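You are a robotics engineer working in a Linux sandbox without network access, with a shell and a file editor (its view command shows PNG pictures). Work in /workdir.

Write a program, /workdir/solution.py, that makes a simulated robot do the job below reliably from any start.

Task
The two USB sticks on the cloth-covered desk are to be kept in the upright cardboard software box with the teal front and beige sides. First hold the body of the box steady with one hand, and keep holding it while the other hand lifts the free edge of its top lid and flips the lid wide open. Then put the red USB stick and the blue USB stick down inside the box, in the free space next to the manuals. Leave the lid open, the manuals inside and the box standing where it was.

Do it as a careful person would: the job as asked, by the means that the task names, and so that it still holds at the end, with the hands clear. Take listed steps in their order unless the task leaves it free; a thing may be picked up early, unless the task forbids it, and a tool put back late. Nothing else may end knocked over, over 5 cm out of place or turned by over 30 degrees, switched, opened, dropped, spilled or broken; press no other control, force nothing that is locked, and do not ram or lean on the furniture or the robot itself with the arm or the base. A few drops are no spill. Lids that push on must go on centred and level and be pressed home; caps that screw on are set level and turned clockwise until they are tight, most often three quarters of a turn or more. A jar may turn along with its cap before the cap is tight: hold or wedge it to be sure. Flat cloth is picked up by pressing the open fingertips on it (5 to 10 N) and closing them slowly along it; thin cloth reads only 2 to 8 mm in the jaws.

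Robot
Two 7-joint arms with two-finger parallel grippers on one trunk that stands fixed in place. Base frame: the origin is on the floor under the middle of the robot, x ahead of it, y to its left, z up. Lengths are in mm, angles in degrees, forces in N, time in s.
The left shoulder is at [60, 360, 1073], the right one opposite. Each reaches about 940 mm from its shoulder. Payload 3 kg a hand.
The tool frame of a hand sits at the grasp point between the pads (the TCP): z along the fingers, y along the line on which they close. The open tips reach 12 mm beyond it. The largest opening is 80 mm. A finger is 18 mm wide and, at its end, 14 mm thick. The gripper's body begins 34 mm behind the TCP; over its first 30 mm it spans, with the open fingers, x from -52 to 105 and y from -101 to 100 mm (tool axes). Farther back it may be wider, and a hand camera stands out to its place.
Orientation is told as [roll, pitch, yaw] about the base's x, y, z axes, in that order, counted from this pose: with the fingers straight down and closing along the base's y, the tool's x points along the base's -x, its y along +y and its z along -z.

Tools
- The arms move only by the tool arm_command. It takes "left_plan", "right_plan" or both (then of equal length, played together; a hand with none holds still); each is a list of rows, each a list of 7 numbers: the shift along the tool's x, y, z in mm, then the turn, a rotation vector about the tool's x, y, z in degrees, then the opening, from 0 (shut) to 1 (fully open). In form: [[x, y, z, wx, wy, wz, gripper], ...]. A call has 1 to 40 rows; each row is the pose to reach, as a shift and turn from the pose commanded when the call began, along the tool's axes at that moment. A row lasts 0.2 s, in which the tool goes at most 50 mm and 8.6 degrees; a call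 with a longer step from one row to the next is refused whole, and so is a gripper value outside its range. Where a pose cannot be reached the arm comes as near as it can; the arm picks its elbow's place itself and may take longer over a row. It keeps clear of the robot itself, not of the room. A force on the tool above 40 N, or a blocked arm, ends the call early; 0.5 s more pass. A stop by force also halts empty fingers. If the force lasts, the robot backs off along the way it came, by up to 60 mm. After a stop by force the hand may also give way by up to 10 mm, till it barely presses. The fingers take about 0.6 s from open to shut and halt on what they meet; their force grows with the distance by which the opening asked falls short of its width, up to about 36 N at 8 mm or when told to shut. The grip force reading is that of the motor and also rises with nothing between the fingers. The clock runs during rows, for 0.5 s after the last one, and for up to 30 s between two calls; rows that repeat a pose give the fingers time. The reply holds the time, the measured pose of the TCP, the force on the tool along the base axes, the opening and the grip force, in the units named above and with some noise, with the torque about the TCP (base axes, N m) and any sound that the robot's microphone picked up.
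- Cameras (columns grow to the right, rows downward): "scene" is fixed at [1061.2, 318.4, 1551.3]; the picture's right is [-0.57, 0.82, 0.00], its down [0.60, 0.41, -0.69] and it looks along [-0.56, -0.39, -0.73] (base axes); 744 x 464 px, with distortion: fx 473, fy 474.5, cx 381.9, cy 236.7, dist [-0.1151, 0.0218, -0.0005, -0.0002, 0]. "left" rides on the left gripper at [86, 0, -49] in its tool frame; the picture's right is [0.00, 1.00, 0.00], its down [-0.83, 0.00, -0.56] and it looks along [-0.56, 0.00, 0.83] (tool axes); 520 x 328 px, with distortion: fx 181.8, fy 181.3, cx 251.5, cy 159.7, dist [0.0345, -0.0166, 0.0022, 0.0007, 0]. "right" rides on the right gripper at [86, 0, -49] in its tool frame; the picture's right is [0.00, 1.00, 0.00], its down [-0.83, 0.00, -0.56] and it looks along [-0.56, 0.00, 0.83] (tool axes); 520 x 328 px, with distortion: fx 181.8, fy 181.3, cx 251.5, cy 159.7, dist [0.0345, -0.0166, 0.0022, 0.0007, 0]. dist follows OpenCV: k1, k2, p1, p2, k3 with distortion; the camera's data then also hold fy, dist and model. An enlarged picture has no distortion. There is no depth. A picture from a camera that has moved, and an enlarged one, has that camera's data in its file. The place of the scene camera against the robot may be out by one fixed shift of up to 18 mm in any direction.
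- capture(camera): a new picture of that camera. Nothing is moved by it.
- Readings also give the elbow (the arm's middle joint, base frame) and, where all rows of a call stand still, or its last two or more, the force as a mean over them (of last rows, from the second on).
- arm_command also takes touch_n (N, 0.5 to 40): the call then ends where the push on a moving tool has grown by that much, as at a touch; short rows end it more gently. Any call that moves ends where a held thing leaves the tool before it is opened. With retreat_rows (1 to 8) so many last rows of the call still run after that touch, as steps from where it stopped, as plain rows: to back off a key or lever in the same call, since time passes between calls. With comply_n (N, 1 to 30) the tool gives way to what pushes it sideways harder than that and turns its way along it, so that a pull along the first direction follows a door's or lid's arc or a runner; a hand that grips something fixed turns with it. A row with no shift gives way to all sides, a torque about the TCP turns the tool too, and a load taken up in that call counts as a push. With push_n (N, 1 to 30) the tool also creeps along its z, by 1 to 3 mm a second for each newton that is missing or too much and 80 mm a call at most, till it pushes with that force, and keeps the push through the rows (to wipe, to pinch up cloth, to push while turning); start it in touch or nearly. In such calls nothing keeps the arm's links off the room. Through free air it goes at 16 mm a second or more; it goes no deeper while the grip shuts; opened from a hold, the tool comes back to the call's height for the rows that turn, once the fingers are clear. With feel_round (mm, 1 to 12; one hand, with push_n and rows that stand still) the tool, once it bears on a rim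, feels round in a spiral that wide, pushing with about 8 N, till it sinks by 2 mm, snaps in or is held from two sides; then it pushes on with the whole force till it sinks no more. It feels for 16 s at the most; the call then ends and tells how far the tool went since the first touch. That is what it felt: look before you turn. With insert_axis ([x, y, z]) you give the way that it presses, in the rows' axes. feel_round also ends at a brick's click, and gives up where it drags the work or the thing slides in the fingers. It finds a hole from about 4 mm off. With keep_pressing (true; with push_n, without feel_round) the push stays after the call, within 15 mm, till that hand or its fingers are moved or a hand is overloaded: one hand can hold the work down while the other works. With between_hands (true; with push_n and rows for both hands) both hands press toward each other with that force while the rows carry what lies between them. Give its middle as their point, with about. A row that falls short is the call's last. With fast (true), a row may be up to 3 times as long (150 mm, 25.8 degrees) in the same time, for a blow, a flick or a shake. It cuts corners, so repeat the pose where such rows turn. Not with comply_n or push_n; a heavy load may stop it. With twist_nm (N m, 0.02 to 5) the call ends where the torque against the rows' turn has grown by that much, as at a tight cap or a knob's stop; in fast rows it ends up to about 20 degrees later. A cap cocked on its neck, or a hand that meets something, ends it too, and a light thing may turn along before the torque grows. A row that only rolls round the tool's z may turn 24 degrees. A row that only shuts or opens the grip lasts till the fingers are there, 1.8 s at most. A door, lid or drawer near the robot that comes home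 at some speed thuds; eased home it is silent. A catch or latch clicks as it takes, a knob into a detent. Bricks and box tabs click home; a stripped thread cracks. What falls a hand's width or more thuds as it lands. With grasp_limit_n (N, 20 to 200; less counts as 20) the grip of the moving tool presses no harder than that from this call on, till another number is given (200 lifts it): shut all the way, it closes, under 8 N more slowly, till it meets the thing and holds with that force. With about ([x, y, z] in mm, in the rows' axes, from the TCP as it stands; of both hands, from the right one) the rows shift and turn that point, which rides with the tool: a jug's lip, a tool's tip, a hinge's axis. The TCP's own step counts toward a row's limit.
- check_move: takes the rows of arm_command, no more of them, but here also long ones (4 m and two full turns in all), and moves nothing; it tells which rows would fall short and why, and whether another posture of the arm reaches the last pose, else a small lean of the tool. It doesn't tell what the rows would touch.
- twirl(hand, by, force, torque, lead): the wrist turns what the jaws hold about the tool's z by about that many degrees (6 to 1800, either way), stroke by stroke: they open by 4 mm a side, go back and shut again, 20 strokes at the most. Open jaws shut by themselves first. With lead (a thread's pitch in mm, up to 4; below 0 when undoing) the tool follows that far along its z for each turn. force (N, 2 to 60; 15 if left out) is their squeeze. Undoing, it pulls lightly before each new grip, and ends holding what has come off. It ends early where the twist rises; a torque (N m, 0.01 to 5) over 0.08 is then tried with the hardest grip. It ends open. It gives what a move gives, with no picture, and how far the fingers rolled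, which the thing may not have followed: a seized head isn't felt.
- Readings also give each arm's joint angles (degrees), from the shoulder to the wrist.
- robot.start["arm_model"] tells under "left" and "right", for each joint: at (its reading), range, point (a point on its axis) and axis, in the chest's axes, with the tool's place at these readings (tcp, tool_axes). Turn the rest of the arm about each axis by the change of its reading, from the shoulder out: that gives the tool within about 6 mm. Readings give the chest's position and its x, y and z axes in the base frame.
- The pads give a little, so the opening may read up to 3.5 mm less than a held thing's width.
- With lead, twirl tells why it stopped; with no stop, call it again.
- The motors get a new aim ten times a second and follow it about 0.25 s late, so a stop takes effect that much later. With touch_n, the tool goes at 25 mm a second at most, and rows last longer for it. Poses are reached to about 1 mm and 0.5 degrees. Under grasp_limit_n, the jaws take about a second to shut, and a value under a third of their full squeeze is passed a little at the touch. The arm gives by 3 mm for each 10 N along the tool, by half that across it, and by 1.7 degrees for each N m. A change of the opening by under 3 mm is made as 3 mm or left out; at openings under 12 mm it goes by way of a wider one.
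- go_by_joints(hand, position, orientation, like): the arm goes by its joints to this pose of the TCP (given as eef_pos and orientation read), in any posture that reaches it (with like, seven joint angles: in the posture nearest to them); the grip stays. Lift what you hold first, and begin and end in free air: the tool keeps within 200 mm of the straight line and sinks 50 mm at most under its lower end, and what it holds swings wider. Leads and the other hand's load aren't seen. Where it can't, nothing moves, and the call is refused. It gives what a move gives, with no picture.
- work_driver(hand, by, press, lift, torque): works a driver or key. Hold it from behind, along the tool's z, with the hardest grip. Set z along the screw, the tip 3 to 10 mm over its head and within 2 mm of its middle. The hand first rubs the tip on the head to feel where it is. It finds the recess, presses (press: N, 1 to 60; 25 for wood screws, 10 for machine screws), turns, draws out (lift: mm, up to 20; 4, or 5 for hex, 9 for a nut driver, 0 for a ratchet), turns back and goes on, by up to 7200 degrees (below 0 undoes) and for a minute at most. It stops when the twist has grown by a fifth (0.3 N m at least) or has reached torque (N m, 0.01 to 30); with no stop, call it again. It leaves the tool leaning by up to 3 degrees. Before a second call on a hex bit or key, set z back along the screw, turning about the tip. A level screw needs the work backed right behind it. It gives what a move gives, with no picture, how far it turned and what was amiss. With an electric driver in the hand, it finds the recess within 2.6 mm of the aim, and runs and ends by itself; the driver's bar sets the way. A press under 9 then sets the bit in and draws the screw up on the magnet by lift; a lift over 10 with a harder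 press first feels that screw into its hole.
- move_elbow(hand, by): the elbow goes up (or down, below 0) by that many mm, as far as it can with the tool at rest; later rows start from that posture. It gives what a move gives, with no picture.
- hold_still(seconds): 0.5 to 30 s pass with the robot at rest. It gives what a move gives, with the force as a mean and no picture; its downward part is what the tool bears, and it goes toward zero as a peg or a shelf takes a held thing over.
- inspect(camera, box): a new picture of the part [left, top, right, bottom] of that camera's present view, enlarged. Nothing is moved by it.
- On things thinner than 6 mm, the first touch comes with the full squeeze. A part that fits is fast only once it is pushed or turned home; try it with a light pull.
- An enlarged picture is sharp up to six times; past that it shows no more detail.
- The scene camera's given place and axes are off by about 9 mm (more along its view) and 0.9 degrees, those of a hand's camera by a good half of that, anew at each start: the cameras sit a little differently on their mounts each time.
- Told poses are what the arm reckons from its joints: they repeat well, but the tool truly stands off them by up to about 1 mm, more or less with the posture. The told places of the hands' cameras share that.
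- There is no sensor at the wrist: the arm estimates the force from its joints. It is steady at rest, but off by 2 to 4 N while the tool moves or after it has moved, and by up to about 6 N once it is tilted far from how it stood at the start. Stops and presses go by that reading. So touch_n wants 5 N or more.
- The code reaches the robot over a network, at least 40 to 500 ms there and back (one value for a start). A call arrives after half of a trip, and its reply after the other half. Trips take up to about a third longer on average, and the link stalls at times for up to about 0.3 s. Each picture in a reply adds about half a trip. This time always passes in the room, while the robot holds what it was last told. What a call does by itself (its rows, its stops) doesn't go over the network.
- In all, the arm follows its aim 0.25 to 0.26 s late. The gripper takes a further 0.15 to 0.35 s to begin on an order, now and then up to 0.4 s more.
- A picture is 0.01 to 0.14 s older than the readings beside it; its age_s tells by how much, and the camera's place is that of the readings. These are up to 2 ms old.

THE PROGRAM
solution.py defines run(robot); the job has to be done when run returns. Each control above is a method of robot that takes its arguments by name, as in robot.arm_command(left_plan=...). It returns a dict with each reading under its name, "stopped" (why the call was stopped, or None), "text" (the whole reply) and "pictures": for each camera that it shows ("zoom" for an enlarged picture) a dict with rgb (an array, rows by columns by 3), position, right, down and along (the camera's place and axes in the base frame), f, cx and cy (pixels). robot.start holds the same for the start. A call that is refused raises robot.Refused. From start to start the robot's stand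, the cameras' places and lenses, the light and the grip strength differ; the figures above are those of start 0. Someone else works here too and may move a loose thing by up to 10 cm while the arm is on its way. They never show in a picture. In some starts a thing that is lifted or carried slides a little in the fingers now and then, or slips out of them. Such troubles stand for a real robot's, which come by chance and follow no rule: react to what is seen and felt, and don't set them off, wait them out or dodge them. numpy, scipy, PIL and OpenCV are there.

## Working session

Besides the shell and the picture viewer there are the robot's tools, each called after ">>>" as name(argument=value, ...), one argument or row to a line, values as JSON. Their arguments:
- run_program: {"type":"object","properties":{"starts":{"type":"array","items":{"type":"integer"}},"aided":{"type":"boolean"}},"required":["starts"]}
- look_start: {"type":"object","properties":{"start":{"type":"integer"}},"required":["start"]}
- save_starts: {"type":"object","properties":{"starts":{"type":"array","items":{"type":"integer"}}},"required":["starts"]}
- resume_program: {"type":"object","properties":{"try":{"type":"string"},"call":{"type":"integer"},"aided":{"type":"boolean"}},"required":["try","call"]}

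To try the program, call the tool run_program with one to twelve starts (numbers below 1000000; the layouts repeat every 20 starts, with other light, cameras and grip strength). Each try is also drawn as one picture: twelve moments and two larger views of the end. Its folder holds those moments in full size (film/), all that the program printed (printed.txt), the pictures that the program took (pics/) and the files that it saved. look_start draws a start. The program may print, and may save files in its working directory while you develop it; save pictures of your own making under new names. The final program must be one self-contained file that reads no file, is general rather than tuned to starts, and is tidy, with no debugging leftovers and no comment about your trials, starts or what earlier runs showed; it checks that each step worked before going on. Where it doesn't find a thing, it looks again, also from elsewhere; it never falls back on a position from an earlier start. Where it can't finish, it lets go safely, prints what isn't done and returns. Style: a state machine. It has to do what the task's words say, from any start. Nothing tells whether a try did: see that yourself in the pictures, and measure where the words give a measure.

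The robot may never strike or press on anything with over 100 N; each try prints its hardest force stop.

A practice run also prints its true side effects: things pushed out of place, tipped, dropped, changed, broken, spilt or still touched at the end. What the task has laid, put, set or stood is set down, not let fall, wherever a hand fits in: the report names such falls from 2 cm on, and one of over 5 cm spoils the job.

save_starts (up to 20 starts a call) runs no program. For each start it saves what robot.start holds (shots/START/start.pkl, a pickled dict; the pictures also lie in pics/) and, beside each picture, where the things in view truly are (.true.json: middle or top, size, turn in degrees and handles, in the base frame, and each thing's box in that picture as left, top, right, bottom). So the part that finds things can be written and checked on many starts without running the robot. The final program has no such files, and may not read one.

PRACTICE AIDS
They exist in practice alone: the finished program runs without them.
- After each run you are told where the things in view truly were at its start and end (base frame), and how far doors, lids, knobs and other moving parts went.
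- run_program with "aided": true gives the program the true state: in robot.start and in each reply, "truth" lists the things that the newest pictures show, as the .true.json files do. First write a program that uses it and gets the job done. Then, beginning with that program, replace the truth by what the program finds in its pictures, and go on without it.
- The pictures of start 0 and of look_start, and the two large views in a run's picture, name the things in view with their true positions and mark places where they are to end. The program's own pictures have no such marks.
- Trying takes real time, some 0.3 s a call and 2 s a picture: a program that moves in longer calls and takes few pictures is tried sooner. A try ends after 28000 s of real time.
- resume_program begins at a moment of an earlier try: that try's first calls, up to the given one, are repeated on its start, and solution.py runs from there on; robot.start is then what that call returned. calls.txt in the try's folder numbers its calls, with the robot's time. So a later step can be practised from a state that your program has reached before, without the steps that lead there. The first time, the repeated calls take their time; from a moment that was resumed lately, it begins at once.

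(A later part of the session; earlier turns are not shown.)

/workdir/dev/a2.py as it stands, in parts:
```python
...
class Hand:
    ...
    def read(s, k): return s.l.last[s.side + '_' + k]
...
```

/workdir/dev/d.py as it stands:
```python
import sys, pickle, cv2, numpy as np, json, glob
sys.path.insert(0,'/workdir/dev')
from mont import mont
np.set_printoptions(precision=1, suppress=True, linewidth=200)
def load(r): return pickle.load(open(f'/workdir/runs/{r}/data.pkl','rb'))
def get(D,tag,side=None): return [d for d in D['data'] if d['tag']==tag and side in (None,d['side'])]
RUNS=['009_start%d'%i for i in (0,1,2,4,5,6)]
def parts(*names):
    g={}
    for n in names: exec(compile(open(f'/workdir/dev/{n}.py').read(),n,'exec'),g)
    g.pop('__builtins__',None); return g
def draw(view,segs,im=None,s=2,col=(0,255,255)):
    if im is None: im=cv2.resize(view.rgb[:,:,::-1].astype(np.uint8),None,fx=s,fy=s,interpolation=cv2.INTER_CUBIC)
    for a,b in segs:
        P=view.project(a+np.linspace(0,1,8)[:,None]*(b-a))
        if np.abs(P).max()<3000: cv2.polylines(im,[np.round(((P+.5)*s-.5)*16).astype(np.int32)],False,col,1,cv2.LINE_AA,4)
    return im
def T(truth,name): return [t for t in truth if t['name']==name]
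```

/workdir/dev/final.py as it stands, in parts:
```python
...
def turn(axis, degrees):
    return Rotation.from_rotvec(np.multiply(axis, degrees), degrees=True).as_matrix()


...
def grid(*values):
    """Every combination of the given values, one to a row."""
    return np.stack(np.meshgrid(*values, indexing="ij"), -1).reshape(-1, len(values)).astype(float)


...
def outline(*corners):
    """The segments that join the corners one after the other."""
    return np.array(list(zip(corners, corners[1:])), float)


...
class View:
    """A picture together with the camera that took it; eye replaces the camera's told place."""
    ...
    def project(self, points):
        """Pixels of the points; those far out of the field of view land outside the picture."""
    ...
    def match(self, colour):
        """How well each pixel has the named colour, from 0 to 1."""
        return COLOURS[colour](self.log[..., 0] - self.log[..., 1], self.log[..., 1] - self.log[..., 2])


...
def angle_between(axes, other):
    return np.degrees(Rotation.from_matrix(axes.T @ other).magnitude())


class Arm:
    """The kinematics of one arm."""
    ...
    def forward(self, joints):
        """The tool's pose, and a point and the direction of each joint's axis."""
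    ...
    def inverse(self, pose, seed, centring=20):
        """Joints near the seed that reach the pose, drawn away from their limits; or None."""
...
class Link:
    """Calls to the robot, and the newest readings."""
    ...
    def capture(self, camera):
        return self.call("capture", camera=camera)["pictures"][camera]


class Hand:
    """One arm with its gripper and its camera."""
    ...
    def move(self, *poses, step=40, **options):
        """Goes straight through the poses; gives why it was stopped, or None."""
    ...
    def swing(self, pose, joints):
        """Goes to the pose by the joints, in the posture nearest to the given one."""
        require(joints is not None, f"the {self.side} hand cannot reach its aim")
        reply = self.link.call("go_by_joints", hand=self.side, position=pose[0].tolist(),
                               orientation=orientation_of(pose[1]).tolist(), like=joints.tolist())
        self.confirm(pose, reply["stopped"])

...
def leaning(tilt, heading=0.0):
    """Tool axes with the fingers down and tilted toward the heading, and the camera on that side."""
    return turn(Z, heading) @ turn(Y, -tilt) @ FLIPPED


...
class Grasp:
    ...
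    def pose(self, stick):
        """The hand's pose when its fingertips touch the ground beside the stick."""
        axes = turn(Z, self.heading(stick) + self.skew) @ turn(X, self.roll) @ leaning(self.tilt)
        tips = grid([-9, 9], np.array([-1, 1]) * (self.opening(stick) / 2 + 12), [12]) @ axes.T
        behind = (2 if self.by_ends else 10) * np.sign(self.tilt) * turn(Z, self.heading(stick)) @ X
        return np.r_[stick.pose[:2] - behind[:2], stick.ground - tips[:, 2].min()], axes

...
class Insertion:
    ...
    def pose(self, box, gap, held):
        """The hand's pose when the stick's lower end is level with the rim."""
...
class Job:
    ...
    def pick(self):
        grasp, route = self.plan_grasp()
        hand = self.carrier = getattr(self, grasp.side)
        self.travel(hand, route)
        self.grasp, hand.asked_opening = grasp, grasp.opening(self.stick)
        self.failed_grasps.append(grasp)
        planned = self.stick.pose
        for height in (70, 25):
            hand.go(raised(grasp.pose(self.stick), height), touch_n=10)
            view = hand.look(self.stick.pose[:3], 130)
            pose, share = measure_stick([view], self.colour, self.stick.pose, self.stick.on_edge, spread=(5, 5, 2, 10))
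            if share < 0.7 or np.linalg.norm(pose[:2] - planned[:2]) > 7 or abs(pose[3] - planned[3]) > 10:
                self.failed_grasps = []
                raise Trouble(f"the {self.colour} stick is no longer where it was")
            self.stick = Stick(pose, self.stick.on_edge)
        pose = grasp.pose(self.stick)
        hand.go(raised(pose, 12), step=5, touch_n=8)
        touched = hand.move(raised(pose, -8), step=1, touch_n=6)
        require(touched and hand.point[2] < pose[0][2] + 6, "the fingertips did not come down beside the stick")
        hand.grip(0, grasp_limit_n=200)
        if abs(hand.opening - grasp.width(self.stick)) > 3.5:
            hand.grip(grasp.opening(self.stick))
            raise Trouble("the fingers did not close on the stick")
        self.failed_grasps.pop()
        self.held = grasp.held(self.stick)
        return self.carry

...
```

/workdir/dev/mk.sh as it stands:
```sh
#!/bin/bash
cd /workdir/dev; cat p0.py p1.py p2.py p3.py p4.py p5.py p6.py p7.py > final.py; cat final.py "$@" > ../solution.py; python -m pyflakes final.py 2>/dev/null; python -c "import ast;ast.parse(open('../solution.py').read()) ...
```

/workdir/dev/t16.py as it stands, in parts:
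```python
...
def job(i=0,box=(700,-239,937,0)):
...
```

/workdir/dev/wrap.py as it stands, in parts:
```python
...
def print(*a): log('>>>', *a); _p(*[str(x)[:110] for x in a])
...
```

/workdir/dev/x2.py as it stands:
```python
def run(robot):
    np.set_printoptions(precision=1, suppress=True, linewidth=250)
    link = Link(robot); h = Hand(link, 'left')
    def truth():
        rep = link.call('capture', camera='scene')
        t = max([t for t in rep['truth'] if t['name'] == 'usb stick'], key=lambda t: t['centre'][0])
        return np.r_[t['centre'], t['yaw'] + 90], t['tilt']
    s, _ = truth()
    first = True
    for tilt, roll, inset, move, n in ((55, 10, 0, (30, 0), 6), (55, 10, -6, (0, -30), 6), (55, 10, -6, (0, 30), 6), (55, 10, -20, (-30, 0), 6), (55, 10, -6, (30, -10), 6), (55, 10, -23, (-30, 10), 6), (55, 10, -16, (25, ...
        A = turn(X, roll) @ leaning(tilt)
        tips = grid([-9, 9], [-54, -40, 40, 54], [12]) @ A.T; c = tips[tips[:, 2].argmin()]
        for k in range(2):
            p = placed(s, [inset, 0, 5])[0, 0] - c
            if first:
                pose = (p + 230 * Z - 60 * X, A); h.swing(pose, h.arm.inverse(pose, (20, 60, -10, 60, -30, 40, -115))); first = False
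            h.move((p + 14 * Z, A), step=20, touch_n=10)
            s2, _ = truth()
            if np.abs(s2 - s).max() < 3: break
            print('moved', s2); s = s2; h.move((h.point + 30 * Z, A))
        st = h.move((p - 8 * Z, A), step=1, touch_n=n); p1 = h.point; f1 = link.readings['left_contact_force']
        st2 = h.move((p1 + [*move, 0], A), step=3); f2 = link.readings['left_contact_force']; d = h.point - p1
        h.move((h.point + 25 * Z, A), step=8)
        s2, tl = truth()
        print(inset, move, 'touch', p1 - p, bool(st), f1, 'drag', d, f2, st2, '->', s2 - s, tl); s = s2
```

>>> run_program(
  starts=[2],
  aided=true,
)

```text
start 2: the program ran to its end; ended at 97 s after 50 calls; force stops 0; side effects: none; picture: runs/015_start2/film.png
truly, at the start (base frame, mm): software box middle [650.0, -239.0, 868.0], turned 180.0 degrees; software box lid middle [650.0, -239.0, 937.0], turned to -0.0 degrees (shut 0.0, open 170.0); usb stick middle [815.0, 0.0, 755.0], turned -90.0 degrees; usb stick middle [575.0, 180.0, 755.0], turned -90.0 degrees
truly, at the end (base frame, mm): software box middle [650.0, -239.0, 868.0], turned 180.0 degrees; software box lid middle [650.0, -239.0, 937.0], turned to -0.0 degrees (shut 0.0, open 170.0); usb stick middle [827.0, 9.0, 755.0], turned -88.0 degrees; usb stick middle [575.0, 180.0, 755.0], turned -90.0 degrees; mouse cord middle [794.0, 109.0, 753.0]; right mouse button middle [663.0, 44.0, 774.0], slid to -0.0 (shut 0.0, open 1.0); left mouse button middle [660.0, 74.0, 774.0], slid to -0.0 (shut 0.0, open 1.0); computer mouse middle [627.0, 55.0, 770.0], turned -84.0 degrees; dimmer key middle [985.0, 50.0, 857.0], slid to -0.0 (shut 0.0, open 2.0); brighter key middle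 [985.0, 26.0, 857.0], slid to -0.0 (shut 0.0, open 2.0); monitor power key middle [985.0, 2.0, 857.0], slid to -0.0 (shut 0.0, open 2.0); mouse mat middle [613.0, 32.0, 751.0], turned -90.0 degrees; macro four key middle [726.0, 251.0, 767.0], slid to -0.0 (shut 0.0, open 2.0); keypad star key middle [710.0, 250.0, 765.0], slid to -0.0 (shut 0.0, open 2.0); keypad minus key middle [692.0, 249.0, 764.0], slid to -0.0 (shut 0.0, open 2.0); macro three key middle [725.0, 270.0, 767.0], slid to -0.0 (shut 0.0, open 2.0)
truly, parts that move: software box lid turns from 0 (shut) to 170 (open) degrees: -0 at the start, -0 to -0 on the way, -0 at the end; right mouse button slides from 0 (shut) to 1 (open) mm: -0 at the start, -0 to -0 on the way, -0 at the end; left mouse button slides from 0 (shut) to 1 (open) mm: -0 at the start, -0 to -0 on the way, -0 at the end; dimmer key slides from 0 (shut) to 2 (open) mm: -0 at the start, -0 to -0 on the way, -0 at the end; brighter key slides from 0 (shut) to 2 (open) mm: -0 at the start, -0 to -0 on the way, -0 at the end; monitor power key slides from 0 (shut) to 2 (open) mm: -0 at the start, -0 to -0 on the way, -0 at the end; macro four key slides from 0 (shut) to 2 (open) mm: -0 at the start, -0 to -0 on the way, -0 at the end; keypad star key slides from 0 (shut) to 2 (open) mm: -0 at the start, -0 to -0 on the way, -0 at the end
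0 (30, 0) touch [-0.2  0.5  0.2] True [0.7, -0.9, 5.0] drag [29.6 -0.1 -0.7] [1.8, -0.4, 2.8] None -> [ 7. -1.  0.  0.] 90
-6 (0, -30) touch [-0.3 -0.3 -0.8] True [0.5, -0.4, 3.0] drag [  0.8 -30.2  -0.4] [1.3, -1.8, 4.0] None -> [ 0. -6.  0.  0.] 90
-6 (0, 30) touch [-0.3 -0.6 -0.3] True [1.4, -0.9, 4.4] drag [ 0.6 30.3 -0.5] [0.9, -1.9, 5.0] None -> [1. 6. 0. 0.] 90
-20 (-30, 0) touch [ 0.7  0.3 -0.3] True [-0.6, 0.2, 4.5] drag [-30.2  -0.2   0. ] [1.8, -2.3, 3.8] None -> [-8.  3.  0.  4.] 90
-6 (30, -10) touch [ 0.4 -0.1 -0.1] True [1.1, -0.8, 5.9] drag [29.5 -9.9  0. ] [0.0, -0.4, 5.6] None -> [13. -6.  0. -1.] 90
-23 (-30, 10) touch [-0.2 -0.7 -0.3] True [3.1, -1.4, 5.8] drag [-29.5  10.   -0.6] [0.1, -1.0, 3.9] None -> [1. 2. 0. 0.] 90
-16 (25, -25) touch [ 0.2 -0.4 -0.1] True [1.2, -1.6, 6.3] drag [ 25.7 -24.8  -0.6] [0.7, -0.6, 5.5] None -> [ 20. -10.   0.  -1.] 90
-16 (-25, 25) touch [ 0.9 -0.2 -0.4] True [0.7, -0.5, 4.3] drag [-25.2  24.5   0.3] [2.4, -3.7, 7.0] None -> [-22.  21.   0.   0.] 90
```

```bash
cd /workdir/dev; python - <<'EOF'
s=open('x2.py').read()
a=s.index('    for tilt, roll'); b=s.index('        for k in')
s=s[:a]+'''    for tilt, roll, cy, op, inset, move, n in ((55, 0, -44, 80, -6, (30, 0), 0), (55, 0, -44, 80, -20, (-30, 0), 0), (55, 0, -44, 80, -6, (0, -30), 2), (55, 10, -54, 80, -6, (0, 30), 2), (55, 10, -54, 80, -6, (30, 0), 2), (55, 10, -54, 80, -20, (-30, 0), 2), (50, 0, 0, 0, -6, (30, 0), 0), (50, 0, 0, 0, -20, (-30, 0), 2), (55, 0, -34, 80, -6, (20, 0), 0), (55, 0, -34, 80, -6, (-20, 0), 2), (55, 0, -60, 80, -6, (20, 0), 2)):
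        A = turn(X, roll) @ leaning(tilt); c = A @ [-9, cy, 12]; h.asked_opening = op
        if roll: tips = grid([-9, 9], [-54, -40, 40, 54], [12]) @ A.T; c = tips[tips[:, 2].argmin()]
'''+s[b:]
s=s.replace('touch_n=n); p1','touch_n=6)\n        if n: h.move((h.point - n * Z, A))\n        p1').replace("print(inset,","print(roll, cy, n, inset,")
open('x2.py','w').write(s)
EOF
./mk.sh x2.py
```

```text
1297 final.py
```

>>> run_program(
  starts=[2],
  aided=true,
)

```text
start 2: the program ran to its end; ended at 129 s after 75 calls; force stops 0; side effects: none; picture: runs/016_start2/film.png
truly, at the start (base frame, mm): software box middle [650.0, -239.0, 868.0], turned 180.0 degrees; software box lid middle [650.0, -239.0, 937.0], turned to -0.0 degrees (shut 0.0, open 170.0); usb stick middle [815.0, 0.0, 755.0], turned -90.0 degrees; usb stick middle [575.0, 180.0, 755.0], turned -90.0 degrees
truly, at the end (base frame, mm): software box middle [635.0, -249.0, 868.0], turned -175.0 degrees; software box lid middle [635.0, -249.0, 937.0], turned to -0.0 degrees (shut 0.0, open 170.0); usb stick middle [838.0, 28.0, 759.0], turned -28.0 degrees; usb stick middle [575.0, 180.0, 755.0], turned -90.0 degrees; monitor power key middle [985.0, 2.0, 857.0], slid to -0.0 (shut 0.0, open 2.0); mouse cord middle [795.0, 108.0, 753.0]; brighter key middle [985.0, 26.0, 857.0], slid to -0.0 (shut 0.0, open 2.0); dimmer key middle [985.0, 50.0, 857.0], slid to -0.0 (shut 0.0, open 2.0); right mouse button middle [665.0, 41.0, 774.0], slid to -0.0 (shut 0.0, open 1.0); left mouse button middle [661.0, 71.0, 774.0], slid to -0.0 (shut 0.0, open 1.0); computer mouse middle [628.0, 52.0, 770.0], turned -84.0 degrees; mouse mat middle [613.0, 32.0, 751.0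], turned -90.0 degrees; course book cover middle [660.0, -221.0, 775.0], turned to -0.0 degrees (shut 0.0, open 175.0); course book middle [659.0, -221.0, 762.0], turned -91.0 degrees; handbook cover middle [644.0, -229.0, 799.0], turned to -0.0 degrees (shut 0.0, open 175.0); handbook middle [644.0, -229.0, 787.0], turned -86.0 degrees
truly, parts that move: software box lid turns from 0 (shut) to 170 (open) degrees: -0 at the start, -0 to -0 on the way, -0 at the end; right mouse button slides from 0 (shut) to 1 (open) mm: -0 at the start, -0 to -0 on the way, -0 at the end; left mouse button slides from 0 (shut) to 1 (open) mm: -0 at the start, -0 to -0 on the way, -0 at the end; handbook cover turns from 0 (shut) to 175 (open) degrees: -0 at the start, -0 to -0 on the way, -0 at the end; monitor power key slides from 0 (shut) to 2 (open) mm: -0 at the start, -0 to -0 on the way, -0 at the end; brighter key slides from 0 (shut) to 2 (open) mm: -0 at the start, -0 to -0 on the way, -0 at the end; dimmer key slides from 0 (shut) to 2 (open) mm: -0 at the start, -0 to -0 on the way, -0 at the end; macro four key slides from 0 (shut) to 2 (open) mm: -0 at the start, -0 to -0 on the way, -0 at the end
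0 -44 0 -6 (30, 0) touch [ 0.9  1.1 14.5] True [-0.2, -0.4, 5.3] drag [29.  -0.3  0.2] [-0.5, -2.1, 4.5] None -> [0. 0. 0. 0.] 90
0 -44 0 -20 (-30, 0) touch [-0.2  0.3 17.6] True [-0.7, -1.2, 6.7] drag [-28.4   1.5   1.6] [6.2, 1.2, 8.8] None -> [0. 0. 0. 0.] 90
0 -44 2 -6 (0, -30) touch [0.7 0.3 2.5] True [3.6, 0.6, 12.9] drag [  1.1 -28.5   0.3] [4.6, 3.4, 12.4] None -> [0. 0. 0. 0.] 90
10 -54 2 -6 (0, 30) touch [-0.4  0.3 -0.1] True [0.1, -0.9, 8.0] drag [ 1.  30.1  0. ] [-0.1, -1.0, 9.4] None -> [ 0. 27.  4. 66.] 90
10 -54 2 -6 (30, 0) touch [ 0.5 -1.3  4.4] True [-1.4, -1.7, 9.4] drag [28.6  0.2  0.4] [-4.0, -1.6, 10.7] None -> [26.  2.  0.  0.] 90
10 -54 2 -20 (-30, 0) touch [0.4 0.1 2.6] True [1.7, -1.4, 8.3] drag [-30.5   0.3  -3. ] [0.1, -1.2, 3.4] None -> [-1. -1.  0. -2.] 90
0 0 0 -6 (30, 0) touch [ 0.6 -0.8  5.2] True [1.0, -1.1, 5.0] drag [29.4  1.4 -0.5] [-0.9, -1.6, 4.2] None -> [0. 0. 0. 0.] 90
0 0 2 -20 (-30, 0) touch [-0.2 -1.1 -6.9] False [0.1, -2.9, 10.5] drag [-30.1   0.6  -3.1] [0.1, -1.2, 4.0] None -> [-2.  1.  0. -2.] 90
0 -34 0 -6 (20, 0) touch [ 0.1 -0.6  4.8] True [0.7, -1.5, 6.5] drag [19.7  0.3 -0.6] [0.7, -1.1, 4.8] None -> [0. 0. 0. 0.] 90
0 -34 2 -6 (-20, 0) touch [ 0.7 -0.4  4.9] True [-0.1, -0.9, 9.2] drag [-20.2   1.6  -0.2] [0.3, -1.9, 10.5] None -> [ 0. -1.  0.  0.] 90
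0 -60 2 -6 (20, 0) touch [ 2.6  1.  -2.7] False [-0.2, -0.4, 6.2] drag [10.4  1.8  5.9] [0.5, -1.6, 4.4] stopped in row 4 (left hand): the arm was blocked (forearm on something outside); the commanded pose is now the measured one -> [0. 0. 0. 0.] 90
```

```bash
cd /workdir/dev; ls ../runs/016_start2/ ../runs/016_start2/film ../runs/016_start2/pics | head -60; cat > t28.py <<'EOF'
from ob import *
ims=[]
for r,tag in (('013_start3','find_box'),):
    D=load(r)
st=D['start']; v=View(st['pictures']['scene']); im=cv2.resize(v.rgb[:,:,::-1].astype(np.uint8),None,fx=2,fy=2,interpolation=cv2.INTER_CUBIC)
for side in ('left','right'):
    a=Arm(st,side); p,A,P,H=a.forward(np.array(st[side+'_joint angles']))
    im=draw(v,outline(*P,p),im); im=draw(v,np.array([[P[5],P[5]+130*H[5]]]),im,col=(0,0,255)); im=draw(v,np.array([[P[3],P[3]+100*H[3]]]),im,col=(0,0,255))
cv2.imwrite('m.png',im)
EOF
python t28.py
```

```text
../runs/016_start2/:
calls.txt
film
film.png
pics
printed.txt
solution.py

../runs/016_start2/film:
00_0s.png
01_13s.png
02_28s.png
03_36s.png
04_46s.png
05_64s.png
06_75s.png
07_87s.png
08_99s.png
09_108s.png
10_120s.png
11_129s.png

../runs/016_start2/pics:
000_left.json
000_left.png
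000_right.json
000_right.png
000_scene.json
000_scene.png
001_scene.json
001_scene.png
005_scene.json
005_scene.png
010_scene.json
010_scene.png
012_scene.json
012_scene.png
017_scene.json
017_scene.png
019_scene.json
019_scene.png
025_scene.json
025_scene.png
028_scene.json
028_scene.png
034_scene.json
034_scene.png
036_scene.json
036_scene.png
042_scene.json
042_scene.png
044_scene.json
044_scene.png
050_scene.json
050_scene.png
052_scene.json
052_scene.png
057_scene.json
057_scene.png
059_scene.json
```

View /workdir/dev/m.png

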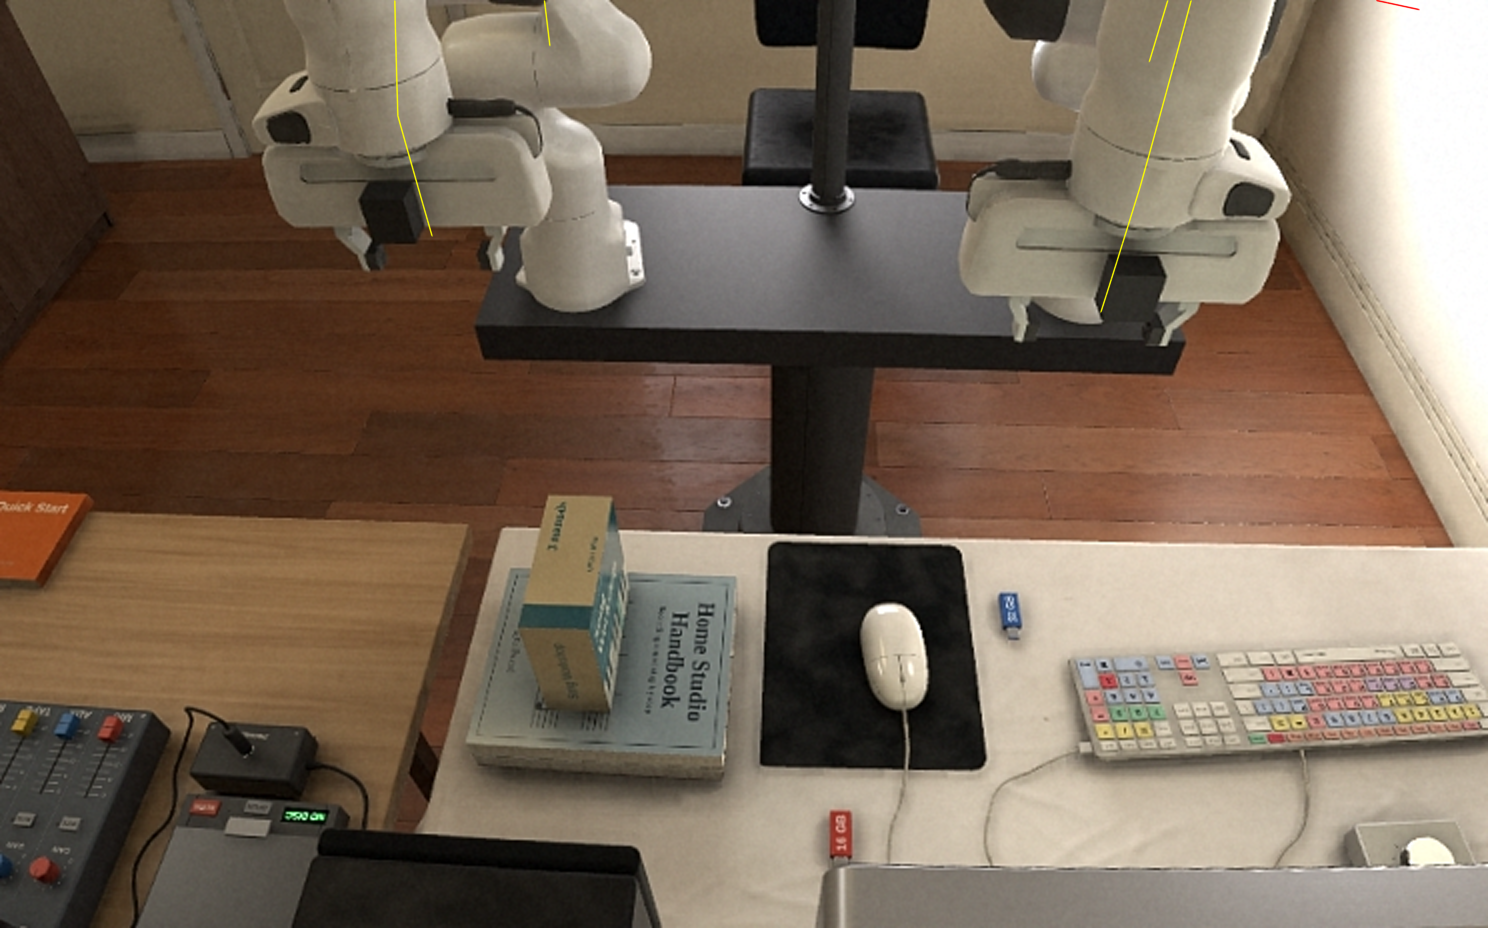

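```bash
cd /workdir/dev; cat > x3.py <<'EOF'
def run(robot):
    import pickle
    link = Link(robot); L, R = Hand(link, 'left'), Hand(link, 'right'); out = []
    for ql, qr in (((0, 55, 0, 75, 0, 10, -135), (0, 45, 0, 75, 0, 10, -135)), ((0, 55, 0, 70, 80, 20, -135), (0, 45, 0, 70, -80, 20, -135))):
        for h, q in ((L, ql), (R, qr)):
            q = np.array(q, float); q[1] -= 15; pose = h.arm.forward(q)[:2]; print(pose[0].round())
            try: h.swing(pose, q)
            except Trouble as e: print(e)
        out.append((link.capture('scene'), L.joints, R.joints))
    pickle.dump((robot.start, out), open('data.pkl', 'wb'))
EOF
./mk.sh x3.py; python - <<'EOF'
from t16 import *
j=job()
for h,q in ((j.left,(0, 40, 0, 75, 0, 10, -135)),(j.right,(0, 30, 0, 75, 0, 10, -135)),(j.left,(0, 40, 0, 70, 80, 20, -135)),(j.right,(0, 30, 0, 70, -80, 20, -135))):
    p,A,P,H=h.arm.forward(np.array(q,float)); print(p,A[:,2],P[5],H[5],H[4])
EOF
```

```text
1297 final.py
[ 929.1  359.9 1128. ] [ 0.8 -0.  -0.6] [ 709.2  359.9 1174.7] [0. 1. 0.] [-0.9  0.   0.4]
[ 906.4 -360.1 1278.3] [ 0.9 -0.  -0.4] [ 681.6 -360.  1285.9] [ 0.  1. -0.] [ 1.  -0.  -0.3]
[ 927.   371.4 1133.4] [ 0.9 -0.3 -0.4] [ 715.3  359.9 1208.4] [-0.3  0.2 -0.9] [-0.9  0.   0.3]
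[ 903.4 -348.3 1283.3] [ 0.9 -0.3 -0.2] [ 681.8 -360.  1320.2] [-0.2  0.2 -1. ] [ 1.  -0.  -0.2]
```

```bash
cd /workdir/dev; cat > x3.py <<'EOF'
def run(robot):
    import pickle
    link = Link(robot); L, R = Hand(link, 'left'), Hand(link, 'right'); out = []
    for pl, pr, seeds in ((((780, 200, 900), leaning(55)), ((780, -350, 1040), leaning(60)), ((20, 60, -10, 60, -30, 40, -115), (20, 50, -10, 60, -30, 40, -160))),
                          (((780, 200, 900), leaning(55, -50)), ((780, -60, 900), leaning(45, 10)), ((20, 60, -10, 60, 50, 40, -115), (20, 50, -10, 60, -30, 40, -160)))):
        for h, (p, A), q in zip((L, R), (pl, pr), seeds):
            pose = np.array(p, float), A
            if h is R and p[1] > -100: pose = pose[0] + 170 * Z, A
            try: h.swing(pose, h.arm.inverse(pose, q))
            except Trouble as e: print(e)
        out.append((link.capture('scene'), L.joints, R.joints))
    pickle.dump((robot.start, out), open('data.pkl', 'wb'))
EOF
./mk.sh x3.py
```

```text
1297 final.py
```

>>> run_program(
  starts=[2],
  aided=true,
)

```text
start 2: the program ran to its end; ended at 15 s after 6 calls; force stops 0; side effects: none; picture: runs/017_start2/film.png
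truly, at the start (base frame, mm): software box middle [650.0, -239.0, 868.0], turned 180.0 degrees; software box lid middle [650.0, -239.0, 937.0], turned to -0.0 degrees (shut 0.0, open 170.0); usb stick middle [815.0, 0.0, 755.0], turned -90.0 degrees; usb stick middle [575.0, 180.0, 755.0], turned -90.0 degrees
truly, at the end (base frame, mm): software box middle [650.0, -239.0, 868.0], turned 180.0 degrees; software box lid middle [650.0, -239.0, 937.0], turned to -0.0 degrees (shut 0.0, open 170.0); usb stick middle [815.0, 0.0, 755.0], turned -90.0 degrees; usb stick middle [575.0, 180.0, 755.0], turned -90.0 degrees; macro four key middle [726.0, 251.0, 767.0], slid to -0.0 (shut 0.0, open 2.0); keypad star key middle [710.0, 250.0, 765.0], slid to -0.0 (shut 0.0, open 2.0); keypad minus key middle [692.0, 249.0, 764.0], slid to -0.0 (shut 0.0, open 2.0); mouse cord middle [794.0, 109.0, 753.0]; keypad nine key middle [691.0, 268.0, 764.0], slid to -0.0 (shut 0.0, open 2.0); macro one key middle [723.0, 308.0, 767.0], slid to -0.0 (shut 0.0, open 2.0); keypad plus key middle [673.0, 248.0, 762.0], slid to -0.0 (shut 0.0, open 2.0); num key middle [707.0, 307.0, 765.0], slid to -0.0 (shut 0.0, open 2.0); keypad six key middle [672.0, 267.0, 762.0], slid to -0.0 (shut 0.0, open 2.0); keypad five key middle [671.0, 286.0, 762.0], slid to -0.0 (shut 0.0, open 2.0); pause key middle [721.0, 334.0, 767.0], slid to -0.0 (shut 0.0, open 2.0); keypad three key middle [653.0, 266.0, 760.0], slid to -0.0 (shut 0.0, open 2.0)
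truly, parts that move: software box lid turns from 0 (shut) to 170 (open) degrees: -0 at the start, -0 to -0 on the way, -0 at the end; macro four key slides from 0 (shut) to 2 (open) mm: -0 at the start, -0 to -0 on the way, -0 at the end; keypad star key slides from 0 (shut) to 2 (open) mm: -0 at the start, -0 to -0 on the way, -0 at the end; macro three key slides from 0 (shut) to 2 (open) mm: -0 at the start, -0 to -0 on the way, -0 at the end; keypad slash key slides from 0 (shut) to 2 (open) mm: -0 at the start, -0 to -0 on the way, -0 at the end; keypad minus key slides from 0 (shut) to 2 (open) mm: -0 at the start, -0 to -0 on the way, -0 at the end; macro two key slides from 0 (shut) to 2 (open) mm: -0 at the start, -0 to -0 on the way, -0 at the end; keypad equals key slides from 0 (shut) to 2 (open) mm: -0 at the start, -0 to -0 on the way, -0 at the end
```

```bash
cd /workdir/dev; cat > t29.py <<'EOF'
from ob import *
st,out=load('017_start2'); ims=[]
for pic,ql,qr in out:
    v=View(pic); im=cv2.resize(v.rgb[:,:,::-1].astype(np.uint8),None,fx=2,fy=2,interpolation=cv2.INTER_CUBIC); print(ql,qr)
    for side,q,m in (('left',ql,1),('right',qr,-1)):
        a=Arm(st,side); p,A,P,H=a.forward(q); W=P[5]; n=m*H[5]; f=-m*H[4]; G=p-207*A[:,2]
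        im=draw(v,outline(*P[3:6],G,p),im); im=draw(v,np.array([[W,W+130*n]]),im,col=(0,0,255))
        for c,r in ((W,56),(W+75*n,56),(G,50),(W-200*f,58),(W-300*f,60),(W-100*f+85*n,38),(p-150*A[:,2],48),(p-128*A[:,2]-m*70*A[:,1]*-1,30)):
            cv2.circle(im,tuple((v.project(c)*2).astype(int)),int(2*r*v.focal[0]/((c-v.eye)@v.axes[:,2])),(0,255,0),1)
    ims.append(im[:640])
cv2.imwrite('m.png',np.vstack(ims))
EOF
python t29.py
```

```text
[  51.6   53.5  -49.4  110.2  -21.4  -25.6 -120.8] [  28.9   28.9  -38.4  117.   -31.5  -26.3 -138.8]
[ -50.7   80.7   67.9  100.6  -71.2   12.2 -194.7] [  16.4   26.9    5.2   97.1  -41.    14.8 -133.6]
```

View /workdir/dev/m.png

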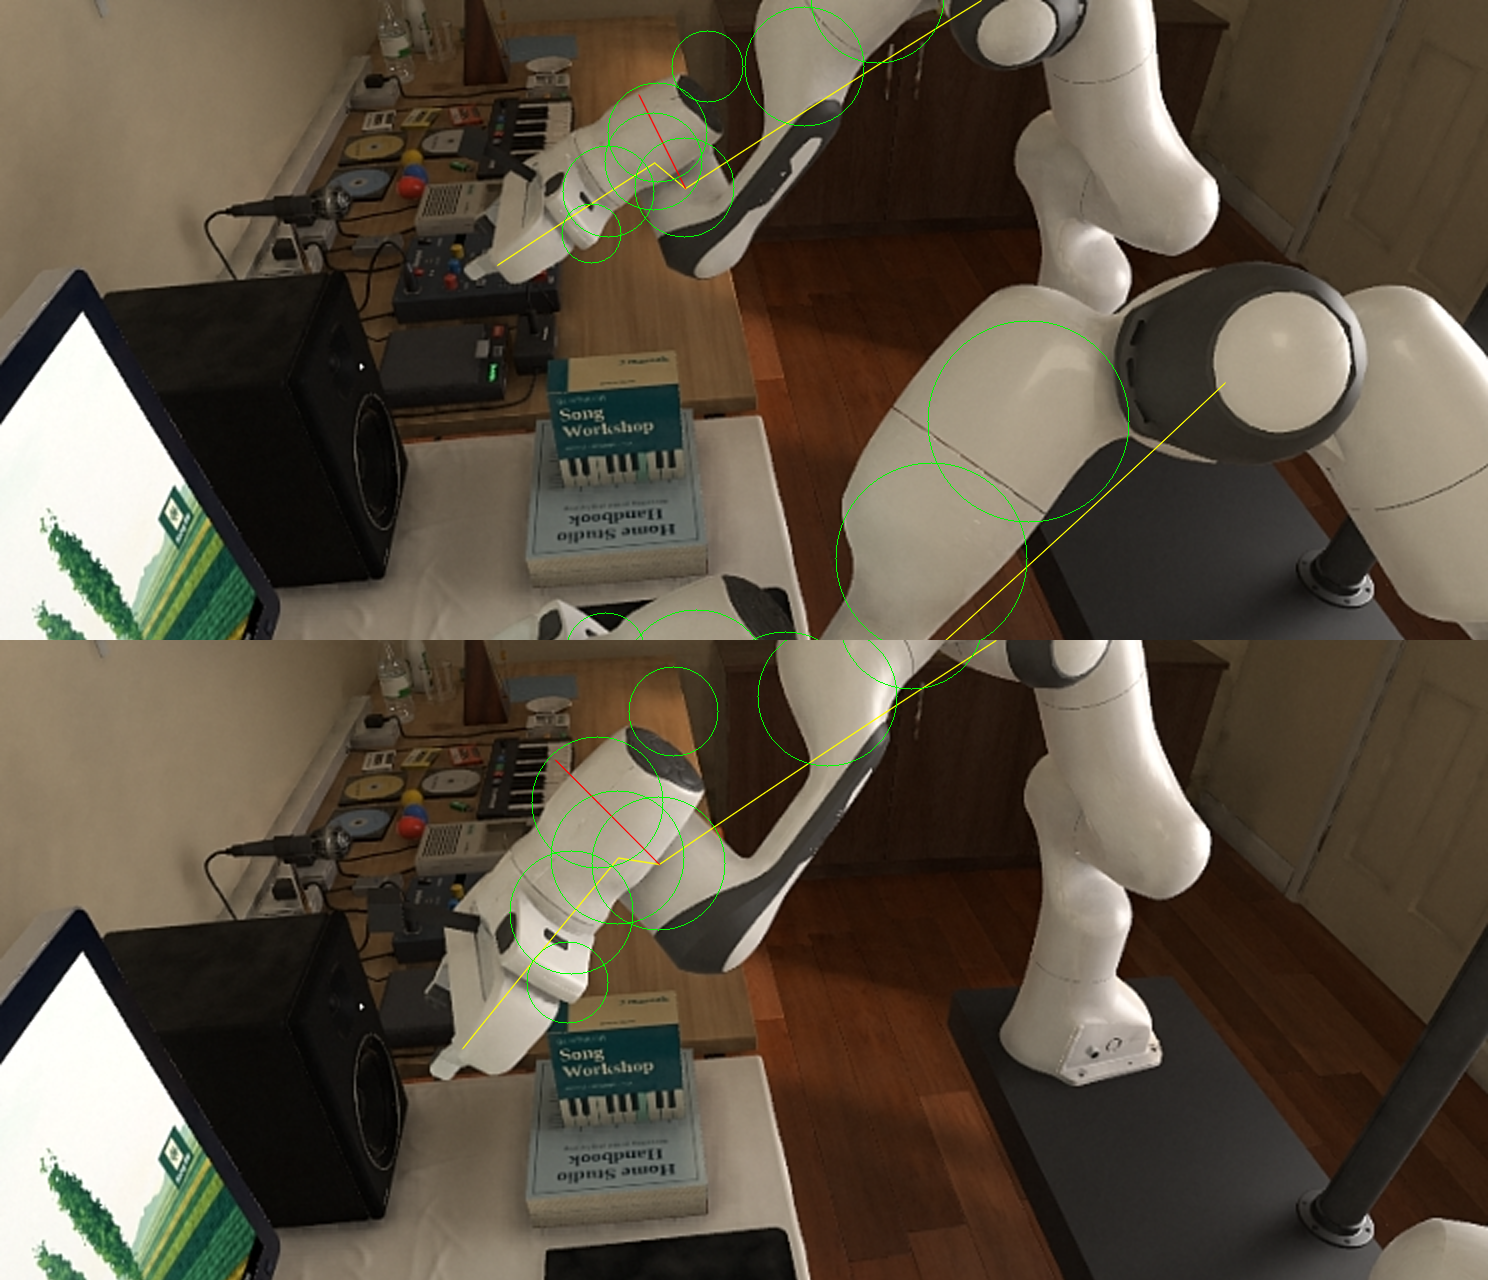

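```bash
cd /workdir/dev; sed -i 's/n=m\*H\[5\]/n=-m*H[5]/; s/(G,50),/(G,50),(G-45*A[:,2],48),/; s/ims.append(im\[:640\])/ims.append(im[300:,300:])/' t29.py; python t29.py
```

```text
[  51.6   53.5  -49.4  110.2  -21.4  -25.6 -120.8] [  28.9   28.9  -38.4  117.   -31.5  -26.3 -138.8]
[ -50.7   80.7   67.9  100.6  -71.2   12.2 -194.7] [  16.4   26.9    5.2   97.1  -41.    14.8 -133.6]
```

View /workdir/dev/m.png

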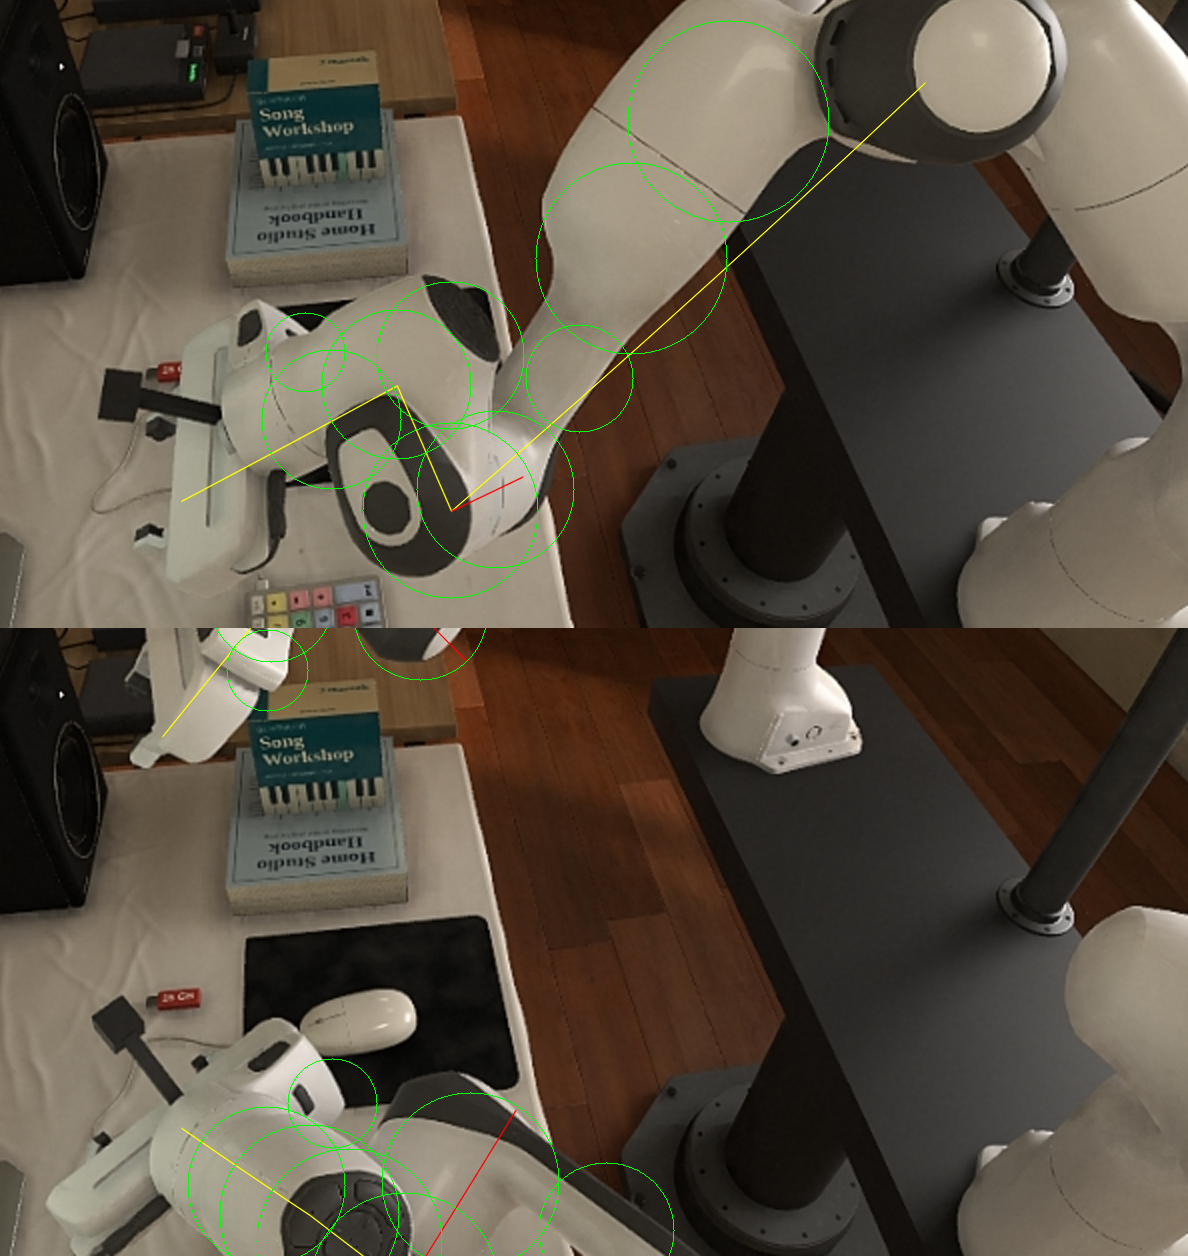

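```bash
cd /workdir/dev; cat > t30.py <<'EOF'
from t16 import *
import re
j=job(); 
def key(a,q,m):
    p,A,P,H=a.forward(q); return np.array([P[3],P[5],P[5]-m*100*H[5]])
for r in ('013_start3','013_start1','011_start3'):
    last={}; n=0
    for line in open(f'../runs/{r}/log.txt'):
        mm=re.match(r't=\S+ (\S+) (..) (.) .* q \[(.*?)\]',line)
        if not mm: continue
        st,kind,s,q=mm.groups(); q=np.array(q.split(),float); a=(j.left if s=='l' else j.right).arm; m=1 if s=='l' else -1
        if kind=='ar' and s in last:
            p0,A0=a.forward(last[s])[:2]; p1,A1=a.forward(q)[:2]
            if np.linalg.norm(p1-p0)>120 and ('pick' in st or 'carry' in st or 'insert' in st) and n<12:
                spin=Rotation.from_matrix(A0.T@A1).as_rotvec(degrees=True); out=[]
                for cen in (0,2):
                    x=last[s]
                    for k in np.linspace(0,1,9)[1:]:
                        if x is not None: x=a.inverse((p0+k*(p1-p0),A0@turn(spin,k)),x,centring=cen)
                    out.append(None if x is None else np.linalg.norm(key(a,x,m)-key(a,q,m),axis=1).round())
                print(r,st[:14],(p1-p0).round(),round(angle_between(A0,A1)),q,*out); n+=1
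        last[s]=q
EOF
python t30.py
```

```text
013_start3 pick [  -3.   -3. -160.] 1 [  18.   71.   17.   50.  -55.   39. -115.] [1. 0. 1.] [4. 1. 2.]
013_start3 carry [ -6.  -7. 221.] 2 [  17.   57.   20.   54.  -48.   49. -123.] [2. 1. 1.] [4. 1. 2.]
013_start3 carry.travel [-124.  -17.   16.] 118 [-22.  55.  60.  90.  19.  37. -90.] [5. 2. 2.] [16.  5.  8.]
013_start3 insert [  -7. -146.    3.] 1 [ 19.  72.  47.  43.  10.  40. -71.] [0. 0. 0.] [8. 5. 7.]
013_start3 pick [   1.    4. -158.] 0 [-135.  -28.  154.  137.   -2.   -8. -153.] [ 2.  8. 12.] [1. 6. 9.]
013_start3 carry [ -5.   5. 227.] 1 [-112.   -4.  129.  137.  -22.   16. -142.] [4. 2. 3.] [21. 11. 17.]
013_start3 carry.travel [  75. -200.   20.] 120 [-127.  -36.  139.   98.   97.   75. -122.] [38.  1.  1.] [73.  4.  6.]
013_start3 insert [  -2. -149.    2.] 15 [-112.  -57.  138.   70.  114.   45.  -99.] [8. 1. 2.] [41.  7. 11.]
013_start3 carry.travel [-62. 232. -14.] 1 [ -99.  -16.  123.  116.   99.   51. -114.] [6. 0. 0.] [86.  5.  8.]
013_start3 insert [ 30. -91. -90.] 1 [-106.  -38.  132.  102.  116.   54. -116.] [1. 0. 0.] [64.  9. 13.]
013_start3 insert [  24. -124.   -3.] 13 [-115.  -57.  136.   70.  111.   61. -103.] [1. 0. 0.] [37.  5.  8.]
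013_start3 carry.travel [-16. 226.   7.] 1 [-113.  -29.  123.  103.   98.   77. -114.] [5. 0. 0.] [69.  4.  6.]
013_start1 pick [   1.   -4. -159.] 1 [  35.   67.   -6.   53.  -23.   43. -117.] [1. 1. 1.] [2. 1. 1.]
011_start3 pick [   1.    1. -151.] 0 [  20.   70.   11.   49.  -33.   39. -136.] [1. 0. 0.] [1. 0. 1.]
011_start3 carry [  1.  -4. 239.] 1 [  19.   57.   14.   51.  -31.   50. -140.] [1. 0. 0.] [1. 0. 0.]
011_start3 pick [   0.    8. -170.] 1 [  33.   72.  -12.   48.  -22.   39. -117.] [2. 1. 1.] [3. 1. 2.]
```

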